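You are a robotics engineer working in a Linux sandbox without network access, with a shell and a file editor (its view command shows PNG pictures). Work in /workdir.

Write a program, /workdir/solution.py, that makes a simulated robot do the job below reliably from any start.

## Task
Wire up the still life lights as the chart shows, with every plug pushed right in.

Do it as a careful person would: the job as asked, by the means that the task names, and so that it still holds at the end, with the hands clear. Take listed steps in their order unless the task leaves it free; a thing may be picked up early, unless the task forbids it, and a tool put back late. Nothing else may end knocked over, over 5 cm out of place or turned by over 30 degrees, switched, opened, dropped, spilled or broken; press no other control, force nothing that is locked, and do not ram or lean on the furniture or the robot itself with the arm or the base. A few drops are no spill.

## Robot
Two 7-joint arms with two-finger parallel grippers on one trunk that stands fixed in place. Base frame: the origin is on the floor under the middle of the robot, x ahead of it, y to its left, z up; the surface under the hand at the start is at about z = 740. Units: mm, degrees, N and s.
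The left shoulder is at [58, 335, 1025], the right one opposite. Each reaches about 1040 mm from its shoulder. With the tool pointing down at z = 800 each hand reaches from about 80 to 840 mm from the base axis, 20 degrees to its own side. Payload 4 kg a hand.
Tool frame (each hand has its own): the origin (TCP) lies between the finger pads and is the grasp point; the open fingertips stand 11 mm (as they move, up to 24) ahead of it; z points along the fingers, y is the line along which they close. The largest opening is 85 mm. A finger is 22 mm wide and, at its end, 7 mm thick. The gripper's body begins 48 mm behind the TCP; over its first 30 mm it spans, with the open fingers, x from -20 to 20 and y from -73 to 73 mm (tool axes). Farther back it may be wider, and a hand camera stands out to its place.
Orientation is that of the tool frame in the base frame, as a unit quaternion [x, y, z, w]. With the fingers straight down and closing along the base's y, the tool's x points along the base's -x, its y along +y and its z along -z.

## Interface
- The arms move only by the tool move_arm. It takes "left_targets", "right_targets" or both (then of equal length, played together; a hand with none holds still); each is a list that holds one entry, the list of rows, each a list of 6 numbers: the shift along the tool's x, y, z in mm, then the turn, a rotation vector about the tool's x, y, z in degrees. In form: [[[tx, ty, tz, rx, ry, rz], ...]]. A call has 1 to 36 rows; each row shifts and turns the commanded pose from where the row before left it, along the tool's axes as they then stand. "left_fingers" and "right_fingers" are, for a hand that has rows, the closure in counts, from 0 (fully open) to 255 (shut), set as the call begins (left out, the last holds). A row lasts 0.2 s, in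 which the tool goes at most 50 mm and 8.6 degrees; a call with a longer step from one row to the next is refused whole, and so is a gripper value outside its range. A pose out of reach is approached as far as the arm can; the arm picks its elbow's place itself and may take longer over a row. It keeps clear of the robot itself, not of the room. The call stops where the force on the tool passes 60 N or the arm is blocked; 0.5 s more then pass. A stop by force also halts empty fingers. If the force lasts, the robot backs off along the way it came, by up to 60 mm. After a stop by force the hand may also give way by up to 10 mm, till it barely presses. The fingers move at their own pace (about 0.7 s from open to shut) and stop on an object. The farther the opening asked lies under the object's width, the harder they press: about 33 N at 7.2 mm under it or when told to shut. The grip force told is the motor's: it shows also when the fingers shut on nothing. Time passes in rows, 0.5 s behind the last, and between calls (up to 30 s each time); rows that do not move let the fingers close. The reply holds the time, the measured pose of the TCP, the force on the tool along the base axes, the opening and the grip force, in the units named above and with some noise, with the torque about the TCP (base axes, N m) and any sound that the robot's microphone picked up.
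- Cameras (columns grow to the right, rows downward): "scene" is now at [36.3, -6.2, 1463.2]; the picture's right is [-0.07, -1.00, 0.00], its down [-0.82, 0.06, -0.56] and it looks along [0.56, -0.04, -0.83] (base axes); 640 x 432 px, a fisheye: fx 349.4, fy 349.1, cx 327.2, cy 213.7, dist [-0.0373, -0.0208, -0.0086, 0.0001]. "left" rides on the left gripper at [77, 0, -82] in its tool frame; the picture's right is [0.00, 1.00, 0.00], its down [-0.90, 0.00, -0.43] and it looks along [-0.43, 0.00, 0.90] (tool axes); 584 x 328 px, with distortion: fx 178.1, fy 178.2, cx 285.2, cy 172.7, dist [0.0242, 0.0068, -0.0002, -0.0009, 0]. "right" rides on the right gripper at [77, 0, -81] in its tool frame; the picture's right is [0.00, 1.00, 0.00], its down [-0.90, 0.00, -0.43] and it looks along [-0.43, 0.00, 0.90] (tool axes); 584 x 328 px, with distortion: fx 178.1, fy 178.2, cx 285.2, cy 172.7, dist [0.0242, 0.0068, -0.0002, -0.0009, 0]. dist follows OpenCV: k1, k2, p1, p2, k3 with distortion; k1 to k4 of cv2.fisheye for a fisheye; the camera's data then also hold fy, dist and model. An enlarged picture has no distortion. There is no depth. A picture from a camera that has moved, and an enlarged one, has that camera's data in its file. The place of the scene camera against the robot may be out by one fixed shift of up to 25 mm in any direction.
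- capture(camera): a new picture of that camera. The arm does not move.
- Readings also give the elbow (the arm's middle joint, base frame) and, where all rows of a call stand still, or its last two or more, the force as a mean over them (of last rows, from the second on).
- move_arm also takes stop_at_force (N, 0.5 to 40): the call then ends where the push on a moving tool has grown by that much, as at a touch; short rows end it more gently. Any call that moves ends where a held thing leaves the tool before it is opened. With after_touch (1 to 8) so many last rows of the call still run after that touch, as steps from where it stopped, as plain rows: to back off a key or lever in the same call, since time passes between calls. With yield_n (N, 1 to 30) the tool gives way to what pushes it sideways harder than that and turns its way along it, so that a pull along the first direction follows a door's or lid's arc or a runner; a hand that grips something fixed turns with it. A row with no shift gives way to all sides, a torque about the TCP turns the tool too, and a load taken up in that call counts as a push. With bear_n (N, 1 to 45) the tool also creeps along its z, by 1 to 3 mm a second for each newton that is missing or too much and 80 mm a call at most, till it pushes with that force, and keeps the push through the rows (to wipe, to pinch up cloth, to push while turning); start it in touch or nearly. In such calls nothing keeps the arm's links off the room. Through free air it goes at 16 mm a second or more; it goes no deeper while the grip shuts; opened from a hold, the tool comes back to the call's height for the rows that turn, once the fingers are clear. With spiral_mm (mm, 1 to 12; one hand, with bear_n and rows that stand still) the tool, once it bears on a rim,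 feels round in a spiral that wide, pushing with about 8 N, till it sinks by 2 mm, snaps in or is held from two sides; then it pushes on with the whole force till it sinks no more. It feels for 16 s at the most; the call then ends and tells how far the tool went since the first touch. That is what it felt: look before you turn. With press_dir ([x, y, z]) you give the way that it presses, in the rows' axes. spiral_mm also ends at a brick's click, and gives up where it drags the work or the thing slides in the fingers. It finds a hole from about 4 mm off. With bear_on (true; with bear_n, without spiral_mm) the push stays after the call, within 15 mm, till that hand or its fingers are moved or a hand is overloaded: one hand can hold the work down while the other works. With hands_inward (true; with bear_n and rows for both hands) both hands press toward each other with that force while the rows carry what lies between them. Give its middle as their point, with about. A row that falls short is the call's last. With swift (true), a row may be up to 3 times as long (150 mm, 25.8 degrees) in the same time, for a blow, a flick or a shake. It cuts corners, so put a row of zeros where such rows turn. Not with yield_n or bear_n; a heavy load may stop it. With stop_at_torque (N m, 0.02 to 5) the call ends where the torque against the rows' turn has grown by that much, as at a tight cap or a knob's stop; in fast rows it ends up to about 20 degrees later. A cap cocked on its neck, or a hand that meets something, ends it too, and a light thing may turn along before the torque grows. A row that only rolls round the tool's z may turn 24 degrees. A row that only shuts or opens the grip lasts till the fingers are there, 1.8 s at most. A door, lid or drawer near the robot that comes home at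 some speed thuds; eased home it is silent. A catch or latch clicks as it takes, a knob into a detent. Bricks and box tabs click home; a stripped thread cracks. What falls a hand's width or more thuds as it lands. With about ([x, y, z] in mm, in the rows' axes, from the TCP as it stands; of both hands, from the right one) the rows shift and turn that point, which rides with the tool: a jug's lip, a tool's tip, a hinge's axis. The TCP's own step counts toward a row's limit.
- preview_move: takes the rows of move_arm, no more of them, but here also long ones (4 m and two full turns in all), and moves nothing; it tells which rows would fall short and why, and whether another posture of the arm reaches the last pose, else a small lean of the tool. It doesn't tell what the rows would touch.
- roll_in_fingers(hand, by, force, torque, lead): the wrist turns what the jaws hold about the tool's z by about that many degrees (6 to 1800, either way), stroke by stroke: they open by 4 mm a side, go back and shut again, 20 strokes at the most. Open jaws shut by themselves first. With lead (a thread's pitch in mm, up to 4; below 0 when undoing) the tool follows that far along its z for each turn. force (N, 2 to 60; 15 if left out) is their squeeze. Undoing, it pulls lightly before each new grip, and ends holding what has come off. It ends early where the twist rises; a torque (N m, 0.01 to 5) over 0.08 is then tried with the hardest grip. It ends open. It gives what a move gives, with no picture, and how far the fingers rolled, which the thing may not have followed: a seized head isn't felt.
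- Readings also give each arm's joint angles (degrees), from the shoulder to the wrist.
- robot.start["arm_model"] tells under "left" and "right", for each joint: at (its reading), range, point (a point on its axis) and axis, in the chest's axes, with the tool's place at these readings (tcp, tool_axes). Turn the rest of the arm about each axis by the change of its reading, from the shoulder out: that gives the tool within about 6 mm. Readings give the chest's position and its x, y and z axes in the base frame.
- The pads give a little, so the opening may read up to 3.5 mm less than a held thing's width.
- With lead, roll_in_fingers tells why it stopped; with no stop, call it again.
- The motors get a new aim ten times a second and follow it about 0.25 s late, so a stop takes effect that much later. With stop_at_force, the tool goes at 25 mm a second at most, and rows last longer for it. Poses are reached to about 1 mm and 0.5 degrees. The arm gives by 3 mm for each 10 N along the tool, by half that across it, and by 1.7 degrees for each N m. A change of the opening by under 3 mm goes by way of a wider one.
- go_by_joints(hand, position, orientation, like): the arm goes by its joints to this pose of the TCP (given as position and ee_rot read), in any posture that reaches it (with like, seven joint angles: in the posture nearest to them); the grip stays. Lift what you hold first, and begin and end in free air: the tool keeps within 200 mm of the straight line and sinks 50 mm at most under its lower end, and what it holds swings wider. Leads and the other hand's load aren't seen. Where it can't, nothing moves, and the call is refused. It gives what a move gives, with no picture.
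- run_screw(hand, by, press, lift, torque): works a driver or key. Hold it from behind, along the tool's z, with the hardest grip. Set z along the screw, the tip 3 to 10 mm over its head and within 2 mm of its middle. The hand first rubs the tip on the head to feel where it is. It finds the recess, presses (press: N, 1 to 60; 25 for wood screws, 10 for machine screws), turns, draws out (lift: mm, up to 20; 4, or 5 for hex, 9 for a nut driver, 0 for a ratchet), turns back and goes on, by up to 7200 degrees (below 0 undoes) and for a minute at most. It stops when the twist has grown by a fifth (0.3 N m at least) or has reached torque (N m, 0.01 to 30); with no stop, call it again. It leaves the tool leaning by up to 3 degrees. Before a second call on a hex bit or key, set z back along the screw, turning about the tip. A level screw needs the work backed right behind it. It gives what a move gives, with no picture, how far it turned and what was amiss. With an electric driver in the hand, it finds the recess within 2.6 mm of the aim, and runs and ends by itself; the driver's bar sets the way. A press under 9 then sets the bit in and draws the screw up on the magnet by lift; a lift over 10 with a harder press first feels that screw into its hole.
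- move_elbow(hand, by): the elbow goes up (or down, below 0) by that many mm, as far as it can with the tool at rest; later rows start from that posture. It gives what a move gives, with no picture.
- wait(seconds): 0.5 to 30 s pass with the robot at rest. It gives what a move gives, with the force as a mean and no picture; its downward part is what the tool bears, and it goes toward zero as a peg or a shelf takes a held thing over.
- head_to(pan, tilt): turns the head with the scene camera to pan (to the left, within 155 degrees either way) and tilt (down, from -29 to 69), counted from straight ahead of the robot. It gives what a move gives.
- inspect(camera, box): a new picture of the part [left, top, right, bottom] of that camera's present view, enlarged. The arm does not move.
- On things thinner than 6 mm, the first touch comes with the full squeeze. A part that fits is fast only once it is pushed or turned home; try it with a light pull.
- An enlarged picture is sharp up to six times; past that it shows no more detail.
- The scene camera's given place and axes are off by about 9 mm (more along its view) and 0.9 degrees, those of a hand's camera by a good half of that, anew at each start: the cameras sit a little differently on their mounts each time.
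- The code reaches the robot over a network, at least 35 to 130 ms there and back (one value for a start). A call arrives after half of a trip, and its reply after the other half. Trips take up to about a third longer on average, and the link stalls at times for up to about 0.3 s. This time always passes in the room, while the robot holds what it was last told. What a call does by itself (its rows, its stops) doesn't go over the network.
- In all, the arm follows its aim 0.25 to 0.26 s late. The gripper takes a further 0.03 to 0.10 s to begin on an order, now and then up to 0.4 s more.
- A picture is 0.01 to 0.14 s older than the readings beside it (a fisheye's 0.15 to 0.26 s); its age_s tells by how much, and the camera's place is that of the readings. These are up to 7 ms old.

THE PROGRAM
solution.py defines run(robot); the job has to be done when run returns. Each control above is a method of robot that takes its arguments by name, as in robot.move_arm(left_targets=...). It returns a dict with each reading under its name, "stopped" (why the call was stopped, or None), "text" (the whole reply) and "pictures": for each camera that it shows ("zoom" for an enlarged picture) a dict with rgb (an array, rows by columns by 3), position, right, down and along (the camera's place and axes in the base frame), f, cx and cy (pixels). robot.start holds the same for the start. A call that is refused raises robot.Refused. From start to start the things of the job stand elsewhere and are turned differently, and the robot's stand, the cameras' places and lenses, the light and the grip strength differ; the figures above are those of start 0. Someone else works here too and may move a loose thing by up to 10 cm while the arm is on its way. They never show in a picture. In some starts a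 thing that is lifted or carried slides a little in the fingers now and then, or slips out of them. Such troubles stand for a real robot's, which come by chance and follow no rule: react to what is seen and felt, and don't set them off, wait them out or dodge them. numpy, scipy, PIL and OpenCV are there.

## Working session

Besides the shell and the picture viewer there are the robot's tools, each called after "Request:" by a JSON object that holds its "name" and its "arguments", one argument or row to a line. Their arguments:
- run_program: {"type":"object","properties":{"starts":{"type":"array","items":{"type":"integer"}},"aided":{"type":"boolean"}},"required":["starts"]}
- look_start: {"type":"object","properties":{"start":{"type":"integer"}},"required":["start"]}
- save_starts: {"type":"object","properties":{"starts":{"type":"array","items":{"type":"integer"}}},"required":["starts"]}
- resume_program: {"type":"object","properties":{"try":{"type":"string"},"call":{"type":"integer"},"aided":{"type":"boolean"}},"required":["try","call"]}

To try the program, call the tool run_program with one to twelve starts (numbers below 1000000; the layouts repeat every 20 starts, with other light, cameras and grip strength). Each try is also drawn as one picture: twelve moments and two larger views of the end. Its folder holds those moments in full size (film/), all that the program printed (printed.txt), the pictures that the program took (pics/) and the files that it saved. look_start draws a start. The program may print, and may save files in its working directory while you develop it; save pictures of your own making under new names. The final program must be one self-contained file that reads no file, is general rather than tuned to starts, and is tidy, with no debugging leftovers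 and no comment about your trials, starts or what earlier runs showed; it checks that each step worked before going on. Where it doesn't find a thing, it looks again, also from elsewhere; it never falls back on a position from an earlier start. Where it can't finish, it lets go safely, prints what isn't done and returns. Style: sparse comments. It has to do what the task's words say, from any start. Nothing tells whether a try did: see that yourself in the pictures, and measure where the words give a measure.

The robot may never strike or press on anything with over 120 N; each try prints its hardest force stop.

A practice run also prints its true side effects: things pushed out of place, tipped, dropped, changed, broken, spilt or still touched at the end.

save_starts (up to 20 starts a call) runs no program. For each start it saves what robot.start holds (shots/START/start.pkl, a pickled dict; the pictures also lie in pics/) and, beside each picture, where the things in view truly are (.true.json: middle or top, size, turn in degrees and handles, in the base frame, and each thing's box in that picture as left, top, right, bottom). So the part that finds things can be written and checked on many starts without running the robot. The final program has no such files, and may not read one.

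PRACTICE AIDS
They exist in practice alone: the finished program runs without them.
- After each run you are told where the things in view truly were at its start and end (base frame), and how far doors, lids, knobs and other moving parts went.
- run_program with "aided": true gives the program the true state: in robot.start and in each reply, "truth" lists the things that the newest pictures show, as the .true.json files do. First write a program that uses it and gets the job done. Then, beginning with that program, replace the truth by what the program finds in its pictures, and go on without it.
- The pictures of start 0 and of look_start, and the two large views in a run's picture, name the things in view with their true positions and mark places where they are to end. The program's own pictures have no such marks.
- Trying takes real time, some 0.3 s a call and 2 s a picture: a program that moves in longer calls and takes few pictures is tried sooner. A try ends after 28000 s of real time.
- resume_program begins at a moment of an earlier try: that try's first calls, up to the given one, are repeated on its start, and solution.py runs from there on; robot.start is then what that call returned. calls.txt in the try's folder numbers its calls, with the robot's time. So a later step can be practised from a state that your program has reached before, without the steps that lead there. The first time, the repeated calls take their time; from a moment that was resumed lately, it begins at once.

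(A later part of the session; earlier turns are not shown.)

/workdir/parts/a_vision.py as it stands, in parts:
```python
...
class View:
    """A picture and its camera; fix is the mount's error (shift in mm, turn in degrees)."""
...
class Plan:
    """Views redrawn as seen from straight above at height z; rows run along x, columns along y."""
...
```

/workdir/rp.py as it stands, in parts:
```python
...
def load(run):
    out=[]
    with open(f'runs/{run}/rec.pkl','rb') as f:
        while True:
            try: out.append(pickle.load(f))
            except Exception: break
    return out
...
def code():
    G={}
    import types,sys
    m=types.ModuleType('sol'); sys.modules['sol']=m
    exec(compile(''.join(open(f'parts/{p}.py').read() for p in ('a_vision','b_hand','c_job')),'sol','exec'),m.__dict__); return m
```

```bash
cd /workdir && cat parts/b_hand.py parts/c_job.py parts/z_dev.py mk.py lg.sh pv.py rp.py
```

```text
# ---------------------------------------------------------------- arms

TILT = 10.0
CARRY_Z = TABLE_Z + 135
FINGER_REACH = 24.0
GRIP_DEPTH = 20.5
GRIP_BEHIND = 4.0
AJAR, WIDE, SHUT = 180, 150, 255


class Trouble(Exception):
    """A step did not go as meant; the job looks again and goes on."""


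@dataclass(eq=False)
class Pose:
    """A tool pose: fingers down, leaning forward by tilt, with the camera on the side away from yaw."""
    point: np.ndarray
    yaw: float = 0.0
    tilt: float = TILT

    @property
    def axes(self):
        return Rotation.from_euler("yz", [180 - self.tilt, self.yaw], degrees=True).as_matrix()

    def shifted(self, by):
        return replace(self, point=self.point + by)

    def at(self, z):
        return replace(self, point=at_height(self.point, z))

    def toward(self, other, t):
        return Pose(*(a + t * (b - a) for a, b in zip(vars(self).values(), vars(other).values())))

    def place(self, local):
        return self.point + np.asarray(local) @ self.axes.T


def pose_with(local, point, yaw, tilt=TILT):
    """The pose that brings a point of the tool frame to a point in the room."""
    pose = Pose(np.zeros(3), yaw, tilt)
    return pose.shifted(point - pose.place(local))


def gripper_shell():
    slices = [(24, -11, 11, 22), (0, -11, 11, 29), (-15, -20, 20, 40), (-30, -20, 20, 58), (-48, -22, 22, 64),
              (-62, -30, 30, 64), (-78, -42, 42, 64), (-70, 40, 100, 46), (-110, -45, 100, 46)]
    return np.array([(x, y, z) for z, low, high, half in slices
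                     for x in np.linspace(low, high, 5) for y in np.linspace(-half, half, 9)])


SHELL = gripper_shell()


class Hand:
    def __init__(self, robot, name, readings):
        self.robot, self.name, self.readings = robot, name, readings
        self.side = 1 if name == "left" else -1
        self.rest = Pose(np.array([300.0, 430.0 * self.side, TABLE_Z + 340]), 0, 0)
        self.fix, self.tone, self.calibrated = np.zeros(6), None, False
        self.lens = robot.start["pictures"][name]
        view = View(self.lens)
        self.mount = self.axes.T @ (view.origin - self.point), self.axes.T @ view.axes

    def read(self, what):
        return np.array(self.readings[f"{self.name}_{what}"], float)

    @property
    def point(self):
        return self.read("position")

    @property
    def axes(self):
        return Rotation.from_quat(self.read("ee_rot")).as_matrix()

    @property
    def opening(self):
        return float(self.read("gripper_width"))

    @property
    def pose(self):
        axes = self.axes
        yaw = np.degrees(np.arctan2(-axes[0, 1], axes[1, 1]))
        return Pose(self.point, self.unwound(yaw), np.degrees(np.arctan2(axes[:, 2] @ ahead(yaw), -axes[2, 2])))

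    def unwound(self, yaw):
        """The same heading within the span that this wrist can turn through."""
        return wrap(yaw - 65 * self.side) + 65 * self.side

    def rows(self, poses, step, turn):
        last, point, axes, rows = self.pose, self.point, self.axes, []
        for goal in poses:
            goal = replace(goal, yaw=self.unwound(goal.yaw))
            swing = np.hypot(goal.yaw - last.yaw, goal.tilt - last.tilt)
            count = int(max(np.linalg.norm(goal.point - last.point) / step, swing / turn)) + 1
            for i in range(count):
                pose = last.toward(goal, (i + 1) / count)
                twist = Rotation.from_matrix(axes.T @ pose.axes).as_rotvec(degrees=True)
                rows.append([float(v) for v in (*axes.T @ (pose.point - point), *twist)])
                point, axes = pose.point, pose.axes
            last = goal
        return rows

    def reaches(self, *poses):
        try:
            reply = self.robot.preview_move(**{f"{self.name}_targets": [self.rows(poses, 400, 60)]})
        except self.robot.Refused:
            return False
        return "short" not in reply["text"]

    def send(self, rows, fingers=None, **options):
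        if fingers is not None:
            options[f"{self.name}_fingers"] = fingers
        reply = self.robot.move_arm(**{f"{self.name}_targets": [rows]}, **options)
        self.readings.update(reply)
        return reply

    def attempt(self, *poses, step=42, **options):
        """Moves through the poses in straight lines and returns the last reply, stopped or not."""
        rows = self.rows(poses, step, 6.5) + [[0.0] * 6] * 3
        for i in range(0, len(rows), 36):
            reply = self.send(rows[i:i + 36], **options)
            if reply["stopped"] or "out of reach" in reply["text"]:
                break
        return reply

    def move(self, *poses, **options):
        reply = self.attempt(*poses, **options)
        if reply["stopped"]:
            raise Trouble(f"the {self.name} hand was stopped on its way")
        if np.linalg.norm(self.point - poses[-1].point) > 15:
            raise Trouble(f"the {self.name} hand fell short of its goal")

    def settle(self, pose, tolerance):
        for _ in range(4):
            if np.linalg.norm(self.point - pose.point) < tolerance:
                return
            self.move(pose)

    def grip(self, counts):
        self.send([[0.0] * 6], fingers=counts)

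    def park(self):
        if np.linalg.norm(self.point - self.rest.point) > 20:
            rise = [self.pose.at(CARRY_Z + 30)] if self.point[2] < CARRY_Z + 20 else []
            self.attempt(*rise, self.rest)

    def look(self, point, span):
        """An enlarged view that is about span mm wide at that point."""
        shift, turn = self.mount
        v = (point - self.point - self.axes @ shift) @ self.axes @ turn
        size = np.array(self.lens["rgb"].shape[1::-1])
        half = size / 2 * np.clip(span * self.lens["f"] / v[2] / size[0], 1 / 6, 1)
        middle = np.clip([self.lens["cx"], self.lens["cy"]] + self.lens["f"] * v[:2] / v[2], half, size - half)
        box = [int(round(c)) for c in (*middle - half, *middle + half)]
        picture = self.robot.inspect(camera=self.name, box=box)["pictures"]["zoom"]
        if self.tone is None:
            self.tone = table_tone(picture["rgb"])
        view = View(picture, self.fix, self.tone)
        inner = self.opening / 2 - 2
        for side in (1, -1):
            view.blank(self.pose.place([(x, side * (inner + y), z) for x in (-13, 13)
                                        for y, z in ((0, 26), (18, 26), (0, -35), (45, -35))]))
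        return view


# ---------------------------------------------------------------- the job

WIRING = {"black": ("OUT", "IN"), "white": ("3", "BLUE"), "yellow": ("RED", "1"), "green": ("2", "CREAM")}


@dataclass(eq=False)
class Hold:
    """A plug in a hand: where its middle lies in the tool frame, and the tool's tilt that holds it level."""
    hand: Hand
    colour: str
    centre: np.ndarray
    tilt: float

    def pose(self, centre, yaw):
        return pose_with(self.centre, centre, yaw, self.tilt)

    def before(self, device, socket, distance):
        """The pose with the pin's tip that far in front of a socket."""
        return self.pose(device.socket(socket) - (distance + PIN + PLUG_HALF) * ahead(device.yaw), device.yaw)


class Job:
    def __init__(self, robot):
        self.robot, self.readings = robot, dict(robot.start)
        self.hands = [Hand(robot, name, self.readings) for name in ("left", "right")]
        self.devices = [Device("dimmer", "grey", 210, 100, 75, {"IN": 75, "1": 25, "2": -25, "3": -75}),
                        Device("battery", "grey", 100, 100, 85, {"OUT": 0}),
                        *(Device(f"{c} spotlight", c, 64, 100, 85, {c.upper(): 0}) for c in ("red", "blue", "cream"))]
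        self.dimmer = self.devices[0]
        self.owner = {socket: device for device in self.devices for socket in device.sockets}
        self.wiring, self.seated = WIRING, set()
        self.scene_shift, self.overview, self.table = np.zeros(3), None, None
        self.plugs, self.hold = {}, None

    # -------- looking

    def scene_view(self, corners):
        pixels = self.overview.pixel(np.array(corners) - self.scene_shift)
        box = np.clip([pixels.min(0), pixels.max(0)], 0, self.overview.rgb.shape[1::-1])
        picture = self.robot.inspect(camera="scene", box=[int(c) for c in box.ravel()])["pictures"]["zoom"]
        return View({**picture, "position": picture["position"] + self.scene_shift}, tone=self.overview.tone)

    def locate_devices(self, plan, rim):
        free = plan.rgb.max(-1) > 0
        for device in self.devices:
            score, point, yaw = match_device(plan, device, range(-36, 37, 3), free, rim)
            if score < 0.5:
                raise Trouble(f"the {device.name} is not in sight")
            free &= ~plan.within(point, device.width / 2 + 20)
            face = at_height(point, SOCKET_Z) - FOOT_INSET * ahead(yaw)
            if device.face is None or gap(face, device.face) > 12 or not self.hands_ready():
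                device.face, device.yaw = face, yaw

    def hands_ready(self):
        return any(hand.calibrated for hand in self.hands)

    def look_round(self):
        for hand in self.hands:
            hand.park()
        self.readings.update(self.robot.head_to(pan=0, tilt=55))
        self.overview = View(self.robot.capture(camera="scene")["pictures"]["scene"])
        self.overview.tone = table_tone(Plan([self.overview], (400, -450), (850, 450), TABLE_Z, 4).rgb)
        self.locate_devices(Plan([self.overview], (350, -650), (950, 650), TABLE_Z, 3), 6)

    def survey(self):
        """With the hands out of the way, finds the devices and the loose plugs."""
        for hand in self.hands:
            hand.park()
        middle = at_height(self.dimmer.face, TABLE_Z)
        views = [self.scene_view([middle + (x, side * y, 0) for x in (-330, 90) for y in (-30, 500)]) for side in (1, -1)]
        self.locate_devices(Plan(views, middle[:2] - (160, 520), middle[:2] + (160, 520), TABLE_Z, 2), 4)
        self.table = Plan(views, middle[:2] - (340, 560), middle[:2] + (140, 560), PLUG_Z, 1)
        allowed = self.open_table(self.table, views[0])
        for colour, sockets in self.wiring.items():
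            count = len(set(sockets) - self.seated)
            found = find_plugs(self.table, colour, allowed, 2) if count else []
            self.plugs[colour] = [p for p in found if p.score > 0.85][:count]

    def open_table(self, plan, view):
        """The part of a plan that neither a device nor a seated plug hides."""
        hidden = np.zeros(plan.rgb.shape[:2], np.uint8)
        solids = [[d.face + u * ahead(d.yaw) + w * ahead(d.yaw + 90) + (z - 40) * UP for u in (0, d.depth + 30)
                   for w in (-d.width / 2, d.width / 2) for z in (0, 135)] for d in self.devices]
        solids += [[self.owner[s].socket(s) + u * ahead(self.owner[s].yaw) + w * ahead(self.owner[s].yaw + 90)
                    for u in (0, -38) for w in (-11, 11)] for s in self.seated]
        for corners in solids:
            rays = np.array(corners) - view.origin
            flat = view.origin + rays * ((plan.low[2] - view.origin[2]) / rays[:, 2:])
            outline = ((flat - plan.low)[:, 1::-1] / plan.step).astype(np.int32)
            cv2.fillConvexPoly(hidden, cv2.convexHull(outline), 1)
        return hidden == 0

    def calibrate(self, hand):
        """Finds how the hand's camera sits on its mount, from the dimmer's sockets seen from several sides."""
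        dimmer, sightings = replace(self.dimmer), []
        stands = [((-100, 0, 100), 0, 28), ((-70, -40, 65), 28, 15), ((-70, 40, 65), -28, 15),
                  ((-85, 0, 35), 0, 25), ((-55, 0, 115), 0, 5)]
        for (x, y, z), yaw, tilt in stands:
            point = dimmer.face + x * ahead(dimmer.yaw) + y * ahead(dimmer.yaw + 90) + z * UP
            hand.attempt(Pose(point, yaw, tilt), fingers=0)
            view = hand.look(dimmer.face - 10 * UP, 330)
            sight = sight_device(view, dimmer, 20 if sightings else 50)
            if sight and len(sight[2]) >= (2 if sightings else 3):
                sightings.append((view.picture, sight[2]))
                hand.fix, dimmer.face, dimmer.yaw, misfit = fit_mount(sightings, dimmer)
            elif not sightings:
                break
        print(f"  calib {len(sightings)} {hand.fix} {dimmer.face} {dimmer.yaw:.1f} {misfit if sightings else 0:.2f}")
        if len(sightings) < 4 or misfit > 1.0:
            hand.fix = np.zeros(6)
            raise Trouble(f"the {hand.name} camera did not see the dimmer's sockets well")
        if not self.hands_ready():
            shift = dimmer.face - self.dimmer.face
            self.scene_shift += shift
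            for device in self.devices:
                device.face = device.face + shift
        self.dimmer.face, self.dimmer.yaw, hand.calibrated = dimmer.face, dimmer.yaw, True

    def clearance(self, pose):
        """How far the gripper at this pose stays, sideways, from the devices that reach up to it."""
        points, least = pose.place(SHELL), np.inf
        for d in self.devices:
            u, w = (points - d.face) @ ahead(d.yaw), np.abs((points - d.face) @ ahead(d.yaw + 90))
            boxes = [(0, d.width / 2, d.height)] + ([(25, 48, 135)] if "spot" in d.name else [])
            for front, half, height in boxes:
                low = points[:, 2] < TABLE_Z + height + 4
                least = min(least, np.maximum(front - u, w - half)[low].min(initial=np.inf))
        return least

    def clutter(self, plan, pose, inner, outer):
        """The area of leads and other things where the fingertips would come down."""
        u, w = np.mgrid[-12:13, inner:outer]
        tips = pose.place([0, 0, GRIP_DEPTH])
        points = tips + u[..., None] * ahead(pose.yaw) + np.stack([w, -w])[..., None] * ahead(pose.yaw + 90)
        leads = np.max([plan.mask(c) for c in COLOURS], 0)
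        return float((plan.value(leads, points) > 0.6).sum())

    # -------- handling

    def grasp_pose(self, plug, skew):
        tilt = TILT + np.clip(plug.pitch, -12, 12)
        pose = pose_with([0, 0, GRIP_DEPTH], plug.centre - GRIP_BEHIND * ahead(plug.yaw + skew), plug.yaw + skew, tilt)
        lowest = pose.place([[11, 0, FINGER_REACH], [-11, 0, FINGER_REACH]])[:, 2].min()
        return pose.shifted(max(0, TABLE_Z + 1 - lowest) * UP)

    def skew_for(self, hand, plug, then=()):
        """The least turn against the plug's own heading at which this hand can take it, or None."""
        for skew in (0, 15, -15, 30, -30):
            pose = self.grasp_pose(plug, skew)
            above = pose.at(CARRY_Z)
            if self.clearance(pose) > 5 and hand.reaches(above, pose, above, *then):
                return skew
        return None

    def examine(self, hand, plug, skew):
        """Measures a plug from two stands above it."""
        views = []
        for offset, height in ((65, CARRY_Z), (0, CARRY_Z - 25)):
            pose = self.grasp_pose(plug, skew).at(height)
            pose = pose.shifted(offset * np.sign(hand.side * ahead(pose.yaw + 90)[1]) * ahead(pose.yaw + 90))
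            if self.clearance(pose) < 10:
                pose = pose.at(CARRY_Z + 35)
            hand.attempt(pose, fingers=WIDE if skew else AJAR)
            views.append(hand.look(plug.centre, 150 if views else 170))
            reach = 12 if offset == 0 else 30
            plan = Plan(views[-1:], plug.centre[:2] - 75, plug.centre[:2] + 75, plug.centre[2], 0.75)
            found = [p for p in find_plugs(plan, plug.colour, plan.within(plug.centre, reach + 15), 0.5)
                     if p.score > 0.8 and gap(p.centre, plug.centre) < reach and abs(wrap(p.yaw - plug.yaw)) < 25]
            if not found:
                raise Trouble(f"the {plug.colour} plug is not where it was seen")
            plug, misfit = fit_plug(views, found[0], 0.3 if len(views) == 1 else 10)
        print(f"  plug {plug.centre} yaw {plug.yaw:.1f} pitch {plug.pitch:.1f} misfit {misfit:.2f}")
        if misfit > 0.5:
            raise Trouble(f"the {plug.colour} plug's outline is unclear")
        if plug.centre[2] < PLUG_Z + 2.5 and abs(plug.pitch) < 5:
            plug, _ = fit_plug(views[1:], replace(plug, centre=at_height(plug.centre, PLUG_Z), pitch=0.0), 0.01)
        return plug, plan

    def pick(self, hand, plug, skew):
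        plug, plan = self.examine(hand, plug, skew)
        pose = self.grasp_pose(plug, skew)
        print(f"  clutter {self.clutter(plan, pose, 8, 14)} {self.clutter(plan, pose, 14, 21)} clearance {self.clearance(pose):.0f}")
        if self.clearance(pose) < 2:
            raise Trouble(f"the {plug.colour} plug lies too near a device")
        hand.move(pose.at(hand.point[2]), pose.shifted(45 * UP))
        hand.move(pose.shifted(14 * UP), stop_at_force=6)
        hand.settle(pose.shifted(14 * UP), 1.0)
        hand.attempt(pose, step=3, stop_at_force=4)
        if hand.point[2] > pose.point[2] + 0.7 and hand.read("ft_force")[2] < 2:
            hand.attempt(pose, step=1, stop_at_force=4)
        hand.grip(SHUT)
        print(f"  grasp off {hand.point - pose.point} force {hand.read('ft_force')} width {hand.opening}")
        if not 11 < hand.opening < 14.5:
            raise Trouble(f"the {plug.colour} plug is not squarely in the fingers")
        centre = (plug.centre - hand.point) @ hand.axes * [1, 0, 1]
        self.hold = Hold(hand, plug.colour, centre, hand.pose.tilt - plug.pitch)
        hand.look(plug.centre, 60)
        self.carry(hand.pose.at(CARRY_Z))

    def carry(self, *poses):
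        hand = self.hold.hand
        hand.move(*poses, stop_at_force=4)
        print(f"  carried width {hand.opening} force {hand.read('ft_force')}")
        if hand.opening < 10:
            self.hold = None
            raise Trouble("the plug slipped out of the fingers")

    def free_spot(self, colour, goal, hands):
        """A clear place for a plug, near the goal, that these hands reach."""
        others = np.max([self.table.mask(c) for c in COLOURS if c != colour], 0) > 0.6
        room = ndimage.distance_transform_edt(~others) * self.table.step
        front = min(d.face[0] for d in self.devices)
        spots = np.array([(front - x, goal[1] + y, PLUG_Z) for x in range(75, 200, 10) for y in range(-400, 401, 10)])
        clear = np.min([self.table.value(room, spots + (u, 0, 0)) for u in (-35, -20, -5, 10, 20)], 0)
        cost = 12 * np.maximum(0, 30 - clear) + np.abs(spots[:, 1] - goal[1]) + 0.5 * np.abs(front - 110 - spots[:, 0])
        for hand in hands:
            cost += 20 * np.maximum(0, np.hypot(spots[:, 0] - 110, spots[:, 1] - 335 * hand.side) - 660)
        for spot in spots[np.argsort(cost)[:200:8]]:
            pose = self.grasp_pose(Plug(colour, spot, 0), 0)
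            if all(hand.reaches(pose.at(CARRY_Z), pose) for hand in hands):
                return spot
        raise Trouble("there is no free place on the table")

    def lay_down(self, spot):
        hand, pose = self.hold.hand, self.hold.pose(spot, 0)
        self.carry(pose.at(CARRY_Z), pose.shifted(12 * UP))
        hand.attempt(pose.shifted(0.5 * UP), step=3, stop_at_force=3)
        self.let_go(hand)

    def let_go(self, hand):
        hand.grip(AJAR)
        self.hold = None
        hand.move(hand.pose.at(max(CARRY_Z, hand.point[2])))

    def sight_socket(self, hand, socket):
        device = self.owner[socket]
        view = hand.look(device.face - 20 * UP, device.width + 160)
        sight = sight_device(view, device, 24)
        if sight is None:
            raise Trouble(f"the {device.name} is not where it was seen")
        device.face, device.yaw, rings = sight
        if rings:
            device.face = np.median([view.hit(pixel, SOCKET_Z) - device.sockets[name] * ahead(device.yaw + 90)
                                     for name, pixel in rings.items()], 0)
        print(f"  {device.name} {device.face} yaw {device.yaw:.1f} rings {list(rings)}")

    def lookout(self, hold, socket):
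        device = self.owner[socket]
        aside = 22 * (np.sign(device.sockets[socket]) or hold.hand.side)
        return hold.before(device, socket, 18).shifted(aside * ahead(device.yaw + 90)).at(CARRY_Z + 10)

    def plug_in(self, socket):
        hold, device = self.hold, self.owner[socket]
        hand = hold.hand
        self.carry(self.lookout(hold, socket))
        self.sight_socket(hand, socket)
        for attempt in range(3):
            pose = hold.before(device, socket, 14)
            if attempt == 0:
                self.carry(pose.shifted(-6 * ahead(device.yaw) + 50 * UP), pose)
            else:
                hand.move(pose, step=5)
            hand.settle(pose, 1.0)
            view = hand.look(hand.pose.place(hold.centre) + 12 * ahead(device.yaw), 100)
            ring = find_ring(view, device.socket(socket), device.yaw, 4, 4)
            if ring is not None:
                print(f"  ring off {view.hit(ring, SOCKET_Z) - device.socket(socket)}")
                device.face = device.face + view.hit(ring, SOCKET_Z) - device.socket(socket)
            pose = hold.before(device, socket, 3)
            hand.move(pose, step=4)
            hand.settle(pose, 0.7)
            print(f"  aim off {hand.point - pose.point} ring {ring is not None}")
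            if self.push_home(device, socket):
                self.seated.add(socket)
                self.let_go(hand)
                hand.look(device.socket(socket), 100)
                return
        raise Trouble(f"the {hold.colour} plug did not go into {socket}")

    def push_home(self, device, socket):
        hand, inward = self.hold.hand, ahead(device.yaw)
        flush = self.hold.before(device, socket, -PIN)
        for stroke in (PIN + 3 + 2.5, 2.5, 2.5):
            reply = hand.send(hand.rows([hand.pose.shifted(stroke * inward)], 2, 5) + [[0.0] * 6], stop_at_force=16)
            print(f"  push {(hand.point - flush.point) @ inward:.1f} off {hand.point - flush.point} force {hand.read('ft_force')} snap {'snap' in reply['text']} stopped {bool(reply['stopped'])}")
            if "snap" in reply["text"]:
                return True
            if reply["stopped"]:
                break
        return False

    # -------- deciding

    def next_plug(self):
        """The plug to deal with next and its socket: of each lead, the end with the longer way goes first."""
        for colour, sockets in self.wiring.items():
            sockets, plugs = [s for s in sockets if s not in self.seated], self.plugs[colour]
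            if not sockets:
                continue
            if not plugs:
                continue
            place = {s: self.owner[s].socket(s)[1] for s in sockets}
            way = np.sign(np.mean(list(place.values())) - np.mean([p.centre[1] for p in plugs]))
            return max(plugs, key=lambda p: way * p.centre[1]), max(sockets, key=lambda s: way * place[s])
        raise Trouble("no loose plug is in sight")

    def advance(self):
        plug, socket = self.next_plug()
        device, goal = self.owner[socket], self.owner[socket].socket(socket)
        print(f"{plug.colour} plug at {plug.centre} yaw {plug.yaw} score {plug.score:.2f} to {socket}")
        hands = sorted(self.hands, key=lambda h: -h.side * (goal[1] + plug.centre[1]))
        able = []
        for hand in hands:
            hold = Hold(hand, plug.colour, np.array([-GRIP_BEHIND, 0, GRIP_DEPTH]), TILT)
            way = [self.lookout(hold, socket), hold.before(device, socket, 14), hold.before(device, socket, -PIN - 20)]
            skew = self.skew_for(hand, plug, way)
            if skew is not None:
                print(f" direct {hand.name} skew {skew}")
                self.pick(hand, plug, skew)
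                return self.plug_in(socket)
            if hand.reaches(*way):
                able.append(hand)
        for hand in hands:
            skew = self.skew_for(hand, plug)
            if skew is not None:
                spot = self.free_spot(plug.colour, goal, [hand, *able[:1]])
                print(f" relay {hand.name} skew {skew} to {spot}")
                self.pick(hand, plug, skew)
                return self.lay_down(spot)
        raise Trouble(f"no hand can take the {plug.colour} plug")

    def recover(self):
        for hand in self.hands:
            if hand.point[2] < CARRY_Z + 100:
                if self.hold and self.hold.hand is hand:
                    back = hand.pose.shifted(-40 * ahead(hand.pose.yaw))
                    hand.attempt(back, back.at(TABLE_Z + 28), stop_at_force=5)
                self.let_go(hand)

    def run(self):
        self.look_round()
        for _ in range(16):
            try:
                self.survey()
                for hand in self.hands:
                    if not hand.calibrated:
                        self.calibrate(hand)
                        hand.park()
                        self.survey()
                self.advance()
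            except Trouble as trouble:
                print("TROUBLE", trouble)
                self.recover()
            if len(self.seated) == 8:
                break
        for hand in self.hands:
            hand.park()
        print("seated", sorted(self.seated))


def run(robot):
    Job(robot).run()


# ---- development hooks
import builtins as _b, traceback as _tb, pickle as _pk
np.set_printoptions(precision=1, suppress=True, linewidth=200)
_log = open("log.txt", "w"); _rec = open("rec.pkl", "wb")
_state = {"calls": 0, "t": 0}
def print(*a):
    _b.print(f"[{_state['calls']} {_state['t']:.0f}s]", *a, file=_log, flush=True)
def _keep(n, k, r):
    r = dict(r); r["pictures"] = {c: {**p, "rgb": cv2.imencode(".png", p["rgb"])[1]} for c, p in r.get("pictures", {}).items()}
    _pk.dump((n, k, r), _rec); _rec.flush()
class _Spy:
    def __init__(s, r): s._r = r; s.start = r.start; s.Refused = r.Refused; _keep("start", {}, r.start)
    def __getattr__(s, n):
        def f(**k):
            r = getattr(s._r, n)(**k); _keep(n, k, r)
            _state["calls"] += 1
            _state["t"] = r.get("time", _state["t"])
            if n == "move_arm":
                for l in r["text"].split("\n"):
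                    if l.startswith(("heard", "stopped")) or "out of reach" in l: print("    >", l[:70])
            if r.get("truth"): _state["truth"] = r["truth"]
            return r
        return f
_run = run
def run(robot):
    try:
        _run(_Spy(robot))
    except Exception:
        print(_tb.format_exc()); _b.print("CRASH")
import sys
parts=['a_vision','b_hand','c_job']+([] if 'final' in sys.argv else ['z_dev'])
src=''.join(open(f'parts/{p}.py').read() for p in parts)
compile(src,'solution.py','exec'); open('solution.py','w').write(src)
#!/bin/bash
# compact log
grep -v -E "carried|aim off" runs/$1/log.txt | sed -E 's/ +/ /g; s/: the force on the tool.*//; s/\[ /[/g' | awk '{k=$0; sub(/^\[[^]]*\]/,"",k); if(k!=p) print; p=k}' | cut -c1-170
import sys; from rp import *
R=load(sys.argv[1]); sel=[]
for a in sys.argv[2:]:
    lo,hi=(a.split('-')+[a])[:2]; sel+=list(range(int(lo),int(hi)+1))
ims=[]
for n in sel:
  if n<len(R):
    for c,p in dec(R[n][2])['pictures'].items():
        im=p['rgb'][:,:,::-1]
        if im.shape[0]>340: im=cv2.resize(im[int(im.shape[0]*.15):int(im.shape[0]*.15)+400],None,fx=.82,fy=.82,interpolation=cv2.INTER_AREA)
        im=im[:328,:584].copy(); cv2.putText(im,str(n),(4,16),0,.55,(0,255,255),2)
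        ims.append(cv2.copyMakeBorder(im,0,330-im.shape[0],0,586-im.shape[1],0))
while len(ims)%3: ims.append(ims[0]*0)
im=np.vstack([np.hstack(ims[i:i+3]) for i in range(0,len(ims),3)])
cv2.imwrite('tmp/a.png',cv2.resize(im,None,fx=.8,fy=.8,interpolation=cv2.INTER_AREA)); print(len(ims))
import pickle,cv2,numpy as np,builtins
np.set_printoptions(precision=2,suppress=True,linewidth=200)
def load(run):
    out=[]
    with open(f'runs/{run}/rec.pkl','rb') as f:
        while True:
            try: out.append(pickle.load(f))
            except Exception: break
    return out
def dec(r):
    r=dict(r); r['pictures']={c:{**p,'rgb':cv2.imdecode(p['rgb'],1)} for c,p in r['pictures'].items()}; return r
class End(BaseException): pass
class Fake:
    class Refused(Exception): pass
    def __init__(s,run,stop=10**9): s.R=load(run); s.start=dec(s.R[0][2]); s.i=0; s.stop=stop
    def __getattr__(s,n):
        def f(**k):
            s.i+=1
            if s.i>=len(s.R) or s.i>s.stop or s.R[s.i][0]!=n: raise End(f'{s.i} wanted {n} had {s.R[s.i][0] if s.i<len(s.R) else None}')
            return dec(s.R[s.i][2])
        return f
def code():
    G={}
    import types,sys
    m=types.ModuleType('sol'); sys.modules['sol']=m
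    exec(compile(''.join(open(f'parts/{p}.py').read() for p in ('a_vision','b_hand','c_job')),'sol','exec'),m.__dict__); return m
```

View /workdir/start0/pics/000_scene.png

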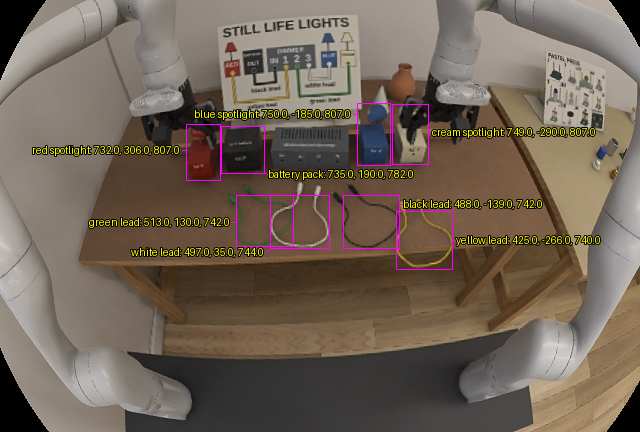

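```bash
cd /workdir && ls runs/010_start0 runs/010_start0/film | head -50; ls shots/0 shots/0/pics; cat shots/0/pics/*scene*.true.json | head -c 5000; cat t5.py t_vis.py t_vis2.py sheet.py
```

```text
runs/010_start0:
calls.txt
film
film.png
log.txt
pics
printed.txt
rec.pkl
solution.py

runs/010_start0/film:
00_0s.png
01_16s.png
02_40s.png
03_59s.png
04_80s.png
05_113s.png
06_145s.png
07_180s.png
08_220s.png
09_279s.png
10_357s.png
11_399s.png
shots/0:
pics
start.pkl

shots/0/pics:
000_left.json
000_left.png
000_left.true.json
000_right.json
000_right.png
000_right.true.json
000_scene.json
000_scene.png
000_scene.true.json
{"time_s": 0.0, "things": [{"name": "green lead", "centre": [513.0, 130.0, 742.0], "corners": [[447.0, 121.0, 742.0], [539.0, 56.0, 742.0], [598.0, 159.0, 746.0], [476.0, 193.0, 742.0]], "top_z": 746.0, "box": [236, 195, 293, 246]}, {"name": "green plug", "centre": [584.0, 214.0, 746.0], "size": [13.0, 13.0, 46.0], "yaw": -54.0, "tilt": 90, "foot_top_z": [740.0, 753.0]}, {"name": "green plug", "centre": [613.0, 173.0, 746.0], "size": [13.0, 13.0, 46.0], "yaw": -48.0, "tilt": 90, "foot_top_z": [740.0, 753.0]}, {"name": "white lead", "centre": [497.0, 35.0, 744.0], "corners": [[447.0, 80.0, 744.0], [454.0, -27.0, 742.0], [575.0, -8.0, 746.0], [523.0, 99.0, 749.0]], "top_z": 749.0, "box": [270, 195, 329, 248]}, {"name": "white plug", "centre": [609.0, 33.0, 746.0], "size": [13.0, 13.0, 46.0], "yaw": -100.0, "tilt": 90, "foot_top_z": [739.0, 754.0]}, {"name": "white plug", "centre": [595.0, -14.0, 746.0], "size": [13.0, 13.0, 46.0], "yaw": -106.0, "tilt": 90, "foot_top_z": [740.0, 753.0]}, {"name": "black lead", "centre": [488.0, -139.0, 742.0], "corners": [[421.0, -140.0, 742.0], [505.0, -214.0, 742.0], [576.0, -119.0, 746.0], [460.0, -72.0, 742.0]], "top_z":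 746.0, "box": [343, 195, 399, 248]}, {"name": "black plug", "centre": [570.0, -65.0, 746.0], "size": [13.0, 13.0, 46.0], "yaw": -61.0, "tilt": 90, "foot_top_z": [740.0, 753.0]}, {"name": "black plug", "centre": [594.0, -109.0, 746.0], "size": [13.0, 13.0, 46.0], "yaw": -61.0, "tilt": 90, "foot_top_z": [740.0, 753.0]}, {"name": "yellow lead", "centre": [425.0, -266.0, 740.0], "corners": [[364.0, -236.0, 731.0], [416.0, -340.0, 743.0], [513.0, -280.0, 746.0], [415.0, -195.0, 743.0]], "top_z": 746.0, "box": [396, 211, 452, 269]}, {"name": "yellow plug", "centre": [528.0, -230.0, 746.0], "size": [13.0, 13.0, 46.0], "yaw": -84.0, "tilt": 90, "foot_top_z": [739.0, 754.0]}, {"name": "yellow plug", "centre": [533.0, -278.0, 746.0], "size": [13.0, 13.0, 46.0], "yaw": -84.0, "tilt": 90, "foot_top_z": [739.0, 754.0]}, {"name": "cream spotlight", "centre": [749.0, -290.0, 807.0], "size": [70.0, 128.0, 134.0], "yaw": -90.0, "tilt": 0, "foot_top_z": [740.0, 874.0], "box": [392, 104, 428, 164]}, {"name": "red spotlight", "centre": [732.0, 306.0, 807.0], "size": [84.0, 122.0, 134.0], "yaw": -89.0, "tilt": 0, "foot_top_z": [740.0, 874.0], "box": [186, 124, 220, 180]}, {"name": "blue spotlight", "centre": [750.0, -185.0, 807.0], "size": [79.0, 129.0, 134.0], "yaw": -90.0, "tilt": 0, "foot_top_z": [740.0, 874.0], "box": [357, 103, 390, 165]}, {"name": "battery pack", "centre": [735.0, 190.0, 782.0], "size": [100.0, 100.0, 85.0], "yaw": -90.0, "tilt": 0, "foot_top_z": [740.0, 825.0], "box": [221, 126, 264, 173]}]}from rp import *
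for run in ('010_start31','010_start0'):
    R=load(run)
    for i,(n,k,r) in enumerate(R[:34]):
        if 'left_elbow' in r and (n=='start' or 'left_targets' in k): print(i,r['left_position'],r['left_elbow'],r['left_joint angles'],(r['stopped'] or '')[:110])
    print(max((r['left_elbow'][1],i) for i,(n,k,r) in enumerate(R) if 'left_elbow' in r))
import pickle
for i in range(20):
    s=pickle.load(open(f'shots/{i}/start.pkl','rb')); print(i,s['left_position'],s['left_elbow'],s['right_position'],s['right_elbow'],end=' | ' if i%2==0 else '\n')
import pickle,time,sys
exec(open('parts/a_vision.py').read())
np.set_printoptions(precision=2,suppress=True,linewidth=200)
def devs(): return [Device('dimmer','grey',210,100,75,{'IN':75,'1':25,'2':-25,'3':-75}),Device('battery','grey',100,100,85,{'OUT':0}),
  Device('red','red',70,90,85,{'RED':0}),Device('blue','blue',70,90,85,{'BLUE':0}),Device('cream','cream',70,90,85,{'CREAM':0})]
if __name__=='__main__':
  for s in (27,28,30,31,35,39):
    D=pickle.load(open(f'runs/007_start{s}/D.pkl','rb'))
    T={}
    for p in D:
        for t in p['truth']:
            if 'plug' not in t['name']: T[t['name']]=t
    t0=time.time()
    tone=table_tone(D[1]['rgb']); v=View(D[0],tone=tone)
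    plan=Plan([v],(350,-600),(950,600),TABLE_Z,3); free=np.ones(plan.rgb.shape[:2],bool); ds=devs()
    for d in ds:
        sc,pt,yaw=match_device(plan,d,range(-30,31,5),free,6); d.face=at_height(pt,SOCKET_Z); d.yaw=yaw
        free&=~plan.within(pt,d.width/2+20)
        t=[v for k,v in T.items() if d.name in k]
        print(s,d.name,round(sc,2),pt[:2],yaw,(t[0]['centre'],t[0]['yaw']+90,t[0]['size']) if t else '')
    print(time.time()-t0); t0=time.time()
    vs=[View(p,tone=tone) for p in D[2:4]]; f=ds[0].face
    plan=Plan(vs,f[:2]-[380,520],f[:2]+[40,520],PLUG_Z,1)
    for c in COLOURS:
        tr=[t for t in D[0]['truth'] if t['name']==c+' plug']
        for p in find_plugs(plan,c,plan.points[...,0]<f[0]-10,2):
            t=min(tr,key=lambda t:gap(t['centre'],p.centre))
            print('  ',c,round(p.score,2),p.centre[:2]-t['centre'][:2],wrap(p.yaw-t['yaw']-90))
    print(time.time()-t0)
from t_vis import *
for s in (27,28,30,31,35,39):
    D=pickle.load(open(f'runs/007_start{s}/D.pkl','rb'))
    T={}
    for p in D:
        for t in p['truth']:
            if 'plug' not in t['name']: T[t['name']]=t
    tone=table_tone(D[1]['rgb']); v=View(D[0],tone=tone)
    plan=Plan([v],(350,-600),(950,600),TABLE_Z,3); free=np.ones(plan.rgb.shape[:2],bool); ds=devs()
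    for d in ds:
        if d.width==70: d.width=float(sys.argv[1])
        sc,pt,yaw=match_device(plan,d,range(-30,31,5),free,6); d.face=at_height(pt,SOCKET_Z); d.yaw=yaw
        free&=~plan.within(pt,d.width/2+20)
    for h in ('right','left'):
        P=[p for p in D if p['hand']==h]; tone=table_tone(P[-1]['rgb']); d=ds[0]; S=[]; t0=time.time()
        for p in P[:5]:
            r=sight_device(View(p,tone=tone),d,45)
            if r is None: print('none'); continue
            S.append((p,r[2]))
        fix,face,yaw,res=fit_mount(S,d); t=T['lamp dimmer']
        print(s,h,[len(r) for _,r in S],fix,round(res,2),face+50*ahead(yaw)-t['centre'],round(yaw-t['yaw']-90,1),round(time.time()-t0,1))
        for p in P[:1]+P[5:7]:
            d=[d for d in ds if d.name.startswith(p['tag'][:3])][0]; v=View(p,fix,tone)
            r=sight_device(v,d,45); t=[v for k,v in T.items() if d.name in k][0]
            if r is None: print('  none',d.name); continue
            f,y,rings=r
            print('    ',d.name,f[:2],round(y-t['yaw']-90,1),[(v.hit(px,SOCKET_Z)-f-d.sockets[k]*ahead(y+90))[:2] for k,px in rings.items()])
        for p in P[7:9]:
            t0=time.time(); v=View(p,fix,tone); t=[v for v in D[0]['truth'] if v['name'].startswith(p['tag']+' plug')][0]; c=np.array(t['centre'])
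            plan=Plan([v],c[:2]-90,c[:2]+90,PLUG_Z,.6)
            pl=find_plugs(plan,p['tag'],plan.within(c,80),0.5); q=min(pl,key=lambda q:gap(q.centre,c))
            q2,res=fit_plug([v],q,0.3)
            F=Rotation.from_euler('z',-q2.yaw,degrees=True)
            print('    ',p['tag'],np.array([x.score for x in pl]),F.apply(q.centre-c),round(wrap(q.yaw-t['yaw']-90),1),'fit',F.apply(q2.centre-c),round(wrap(q2.yaw-t['yaw']-90),1),round(q2.pitch,1),round(res,2),round(time.time()-t0,1))
import pickle,cv2,numpy as np,sys
D=pickle.load(open(sys.argv[1],'rb'))
a,b=(int(sys.argv[2]),int(sys.argv[3])) if len(sys.argv)>2 else (0,99)
ims=[]
for i,p in list(enumerate(D))[a:b]:
    im=p['rgb'][:330,:586,::-1].copy(); cv2.putText(im,f"{i} {p.get('hand')} {p.get('tag')}",(4,14),0,.5,(0,255,255),1)
    im=cv2.copyMakeBorder(im,0,330-im.shape[0],0,586-im.shape[1],0); ims.append(im)
while len(ims)%3: ims.append(ims[0]*0)
cv2.imwrite('tmp/a.png',np.vstack([np.hstack(ims[i:i+3]) for i in range(0,len(ims),3)]))
```

```bash
cd /workdir && cat > lay.py <<'EOF'
from rp import *
import json
m=code()
ims=[]
for i in range(20):
    s=pickle.load(open(f'shots/{i}/start.pkl','rb'))
    v=m.View(s['pictures']['scene'])
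    T=json.load(open(f'shots/{i}/pics/000_scene.true.json'))['things']
    b=[t for t in T if 'battery' in t['name']]
    c=np.array(b[0]['centre'])-[50,190,0] if b else np.array([600,0,0])
    p=m.Plan([v],c[:2]-[380,520],c[:2]+[60,620],742,2.4)
    im=np.ascontiguousarray(np.clip(p.rgb*1.25,0,255).astype(np.uint8)[::-1,::-1,::-1])
    cv2.putText(im,f'{i} {c[0]:.0f} {c[1]:.0f}',(4,16),0,.5,(0,255,255),1)
    ims.append(im)
h=min(i.shape[0] for i in ims); w=min(i.shape[1] for i in ims)
ims=[i[:h,:w] for i in ims]
cv2.imwrite('tmp/a.png',np.vstack([np.hstack(ims[i:i+4]) for i in range(0,20,4)]))
EOF
python lay.py
```

```text
(no output)
```

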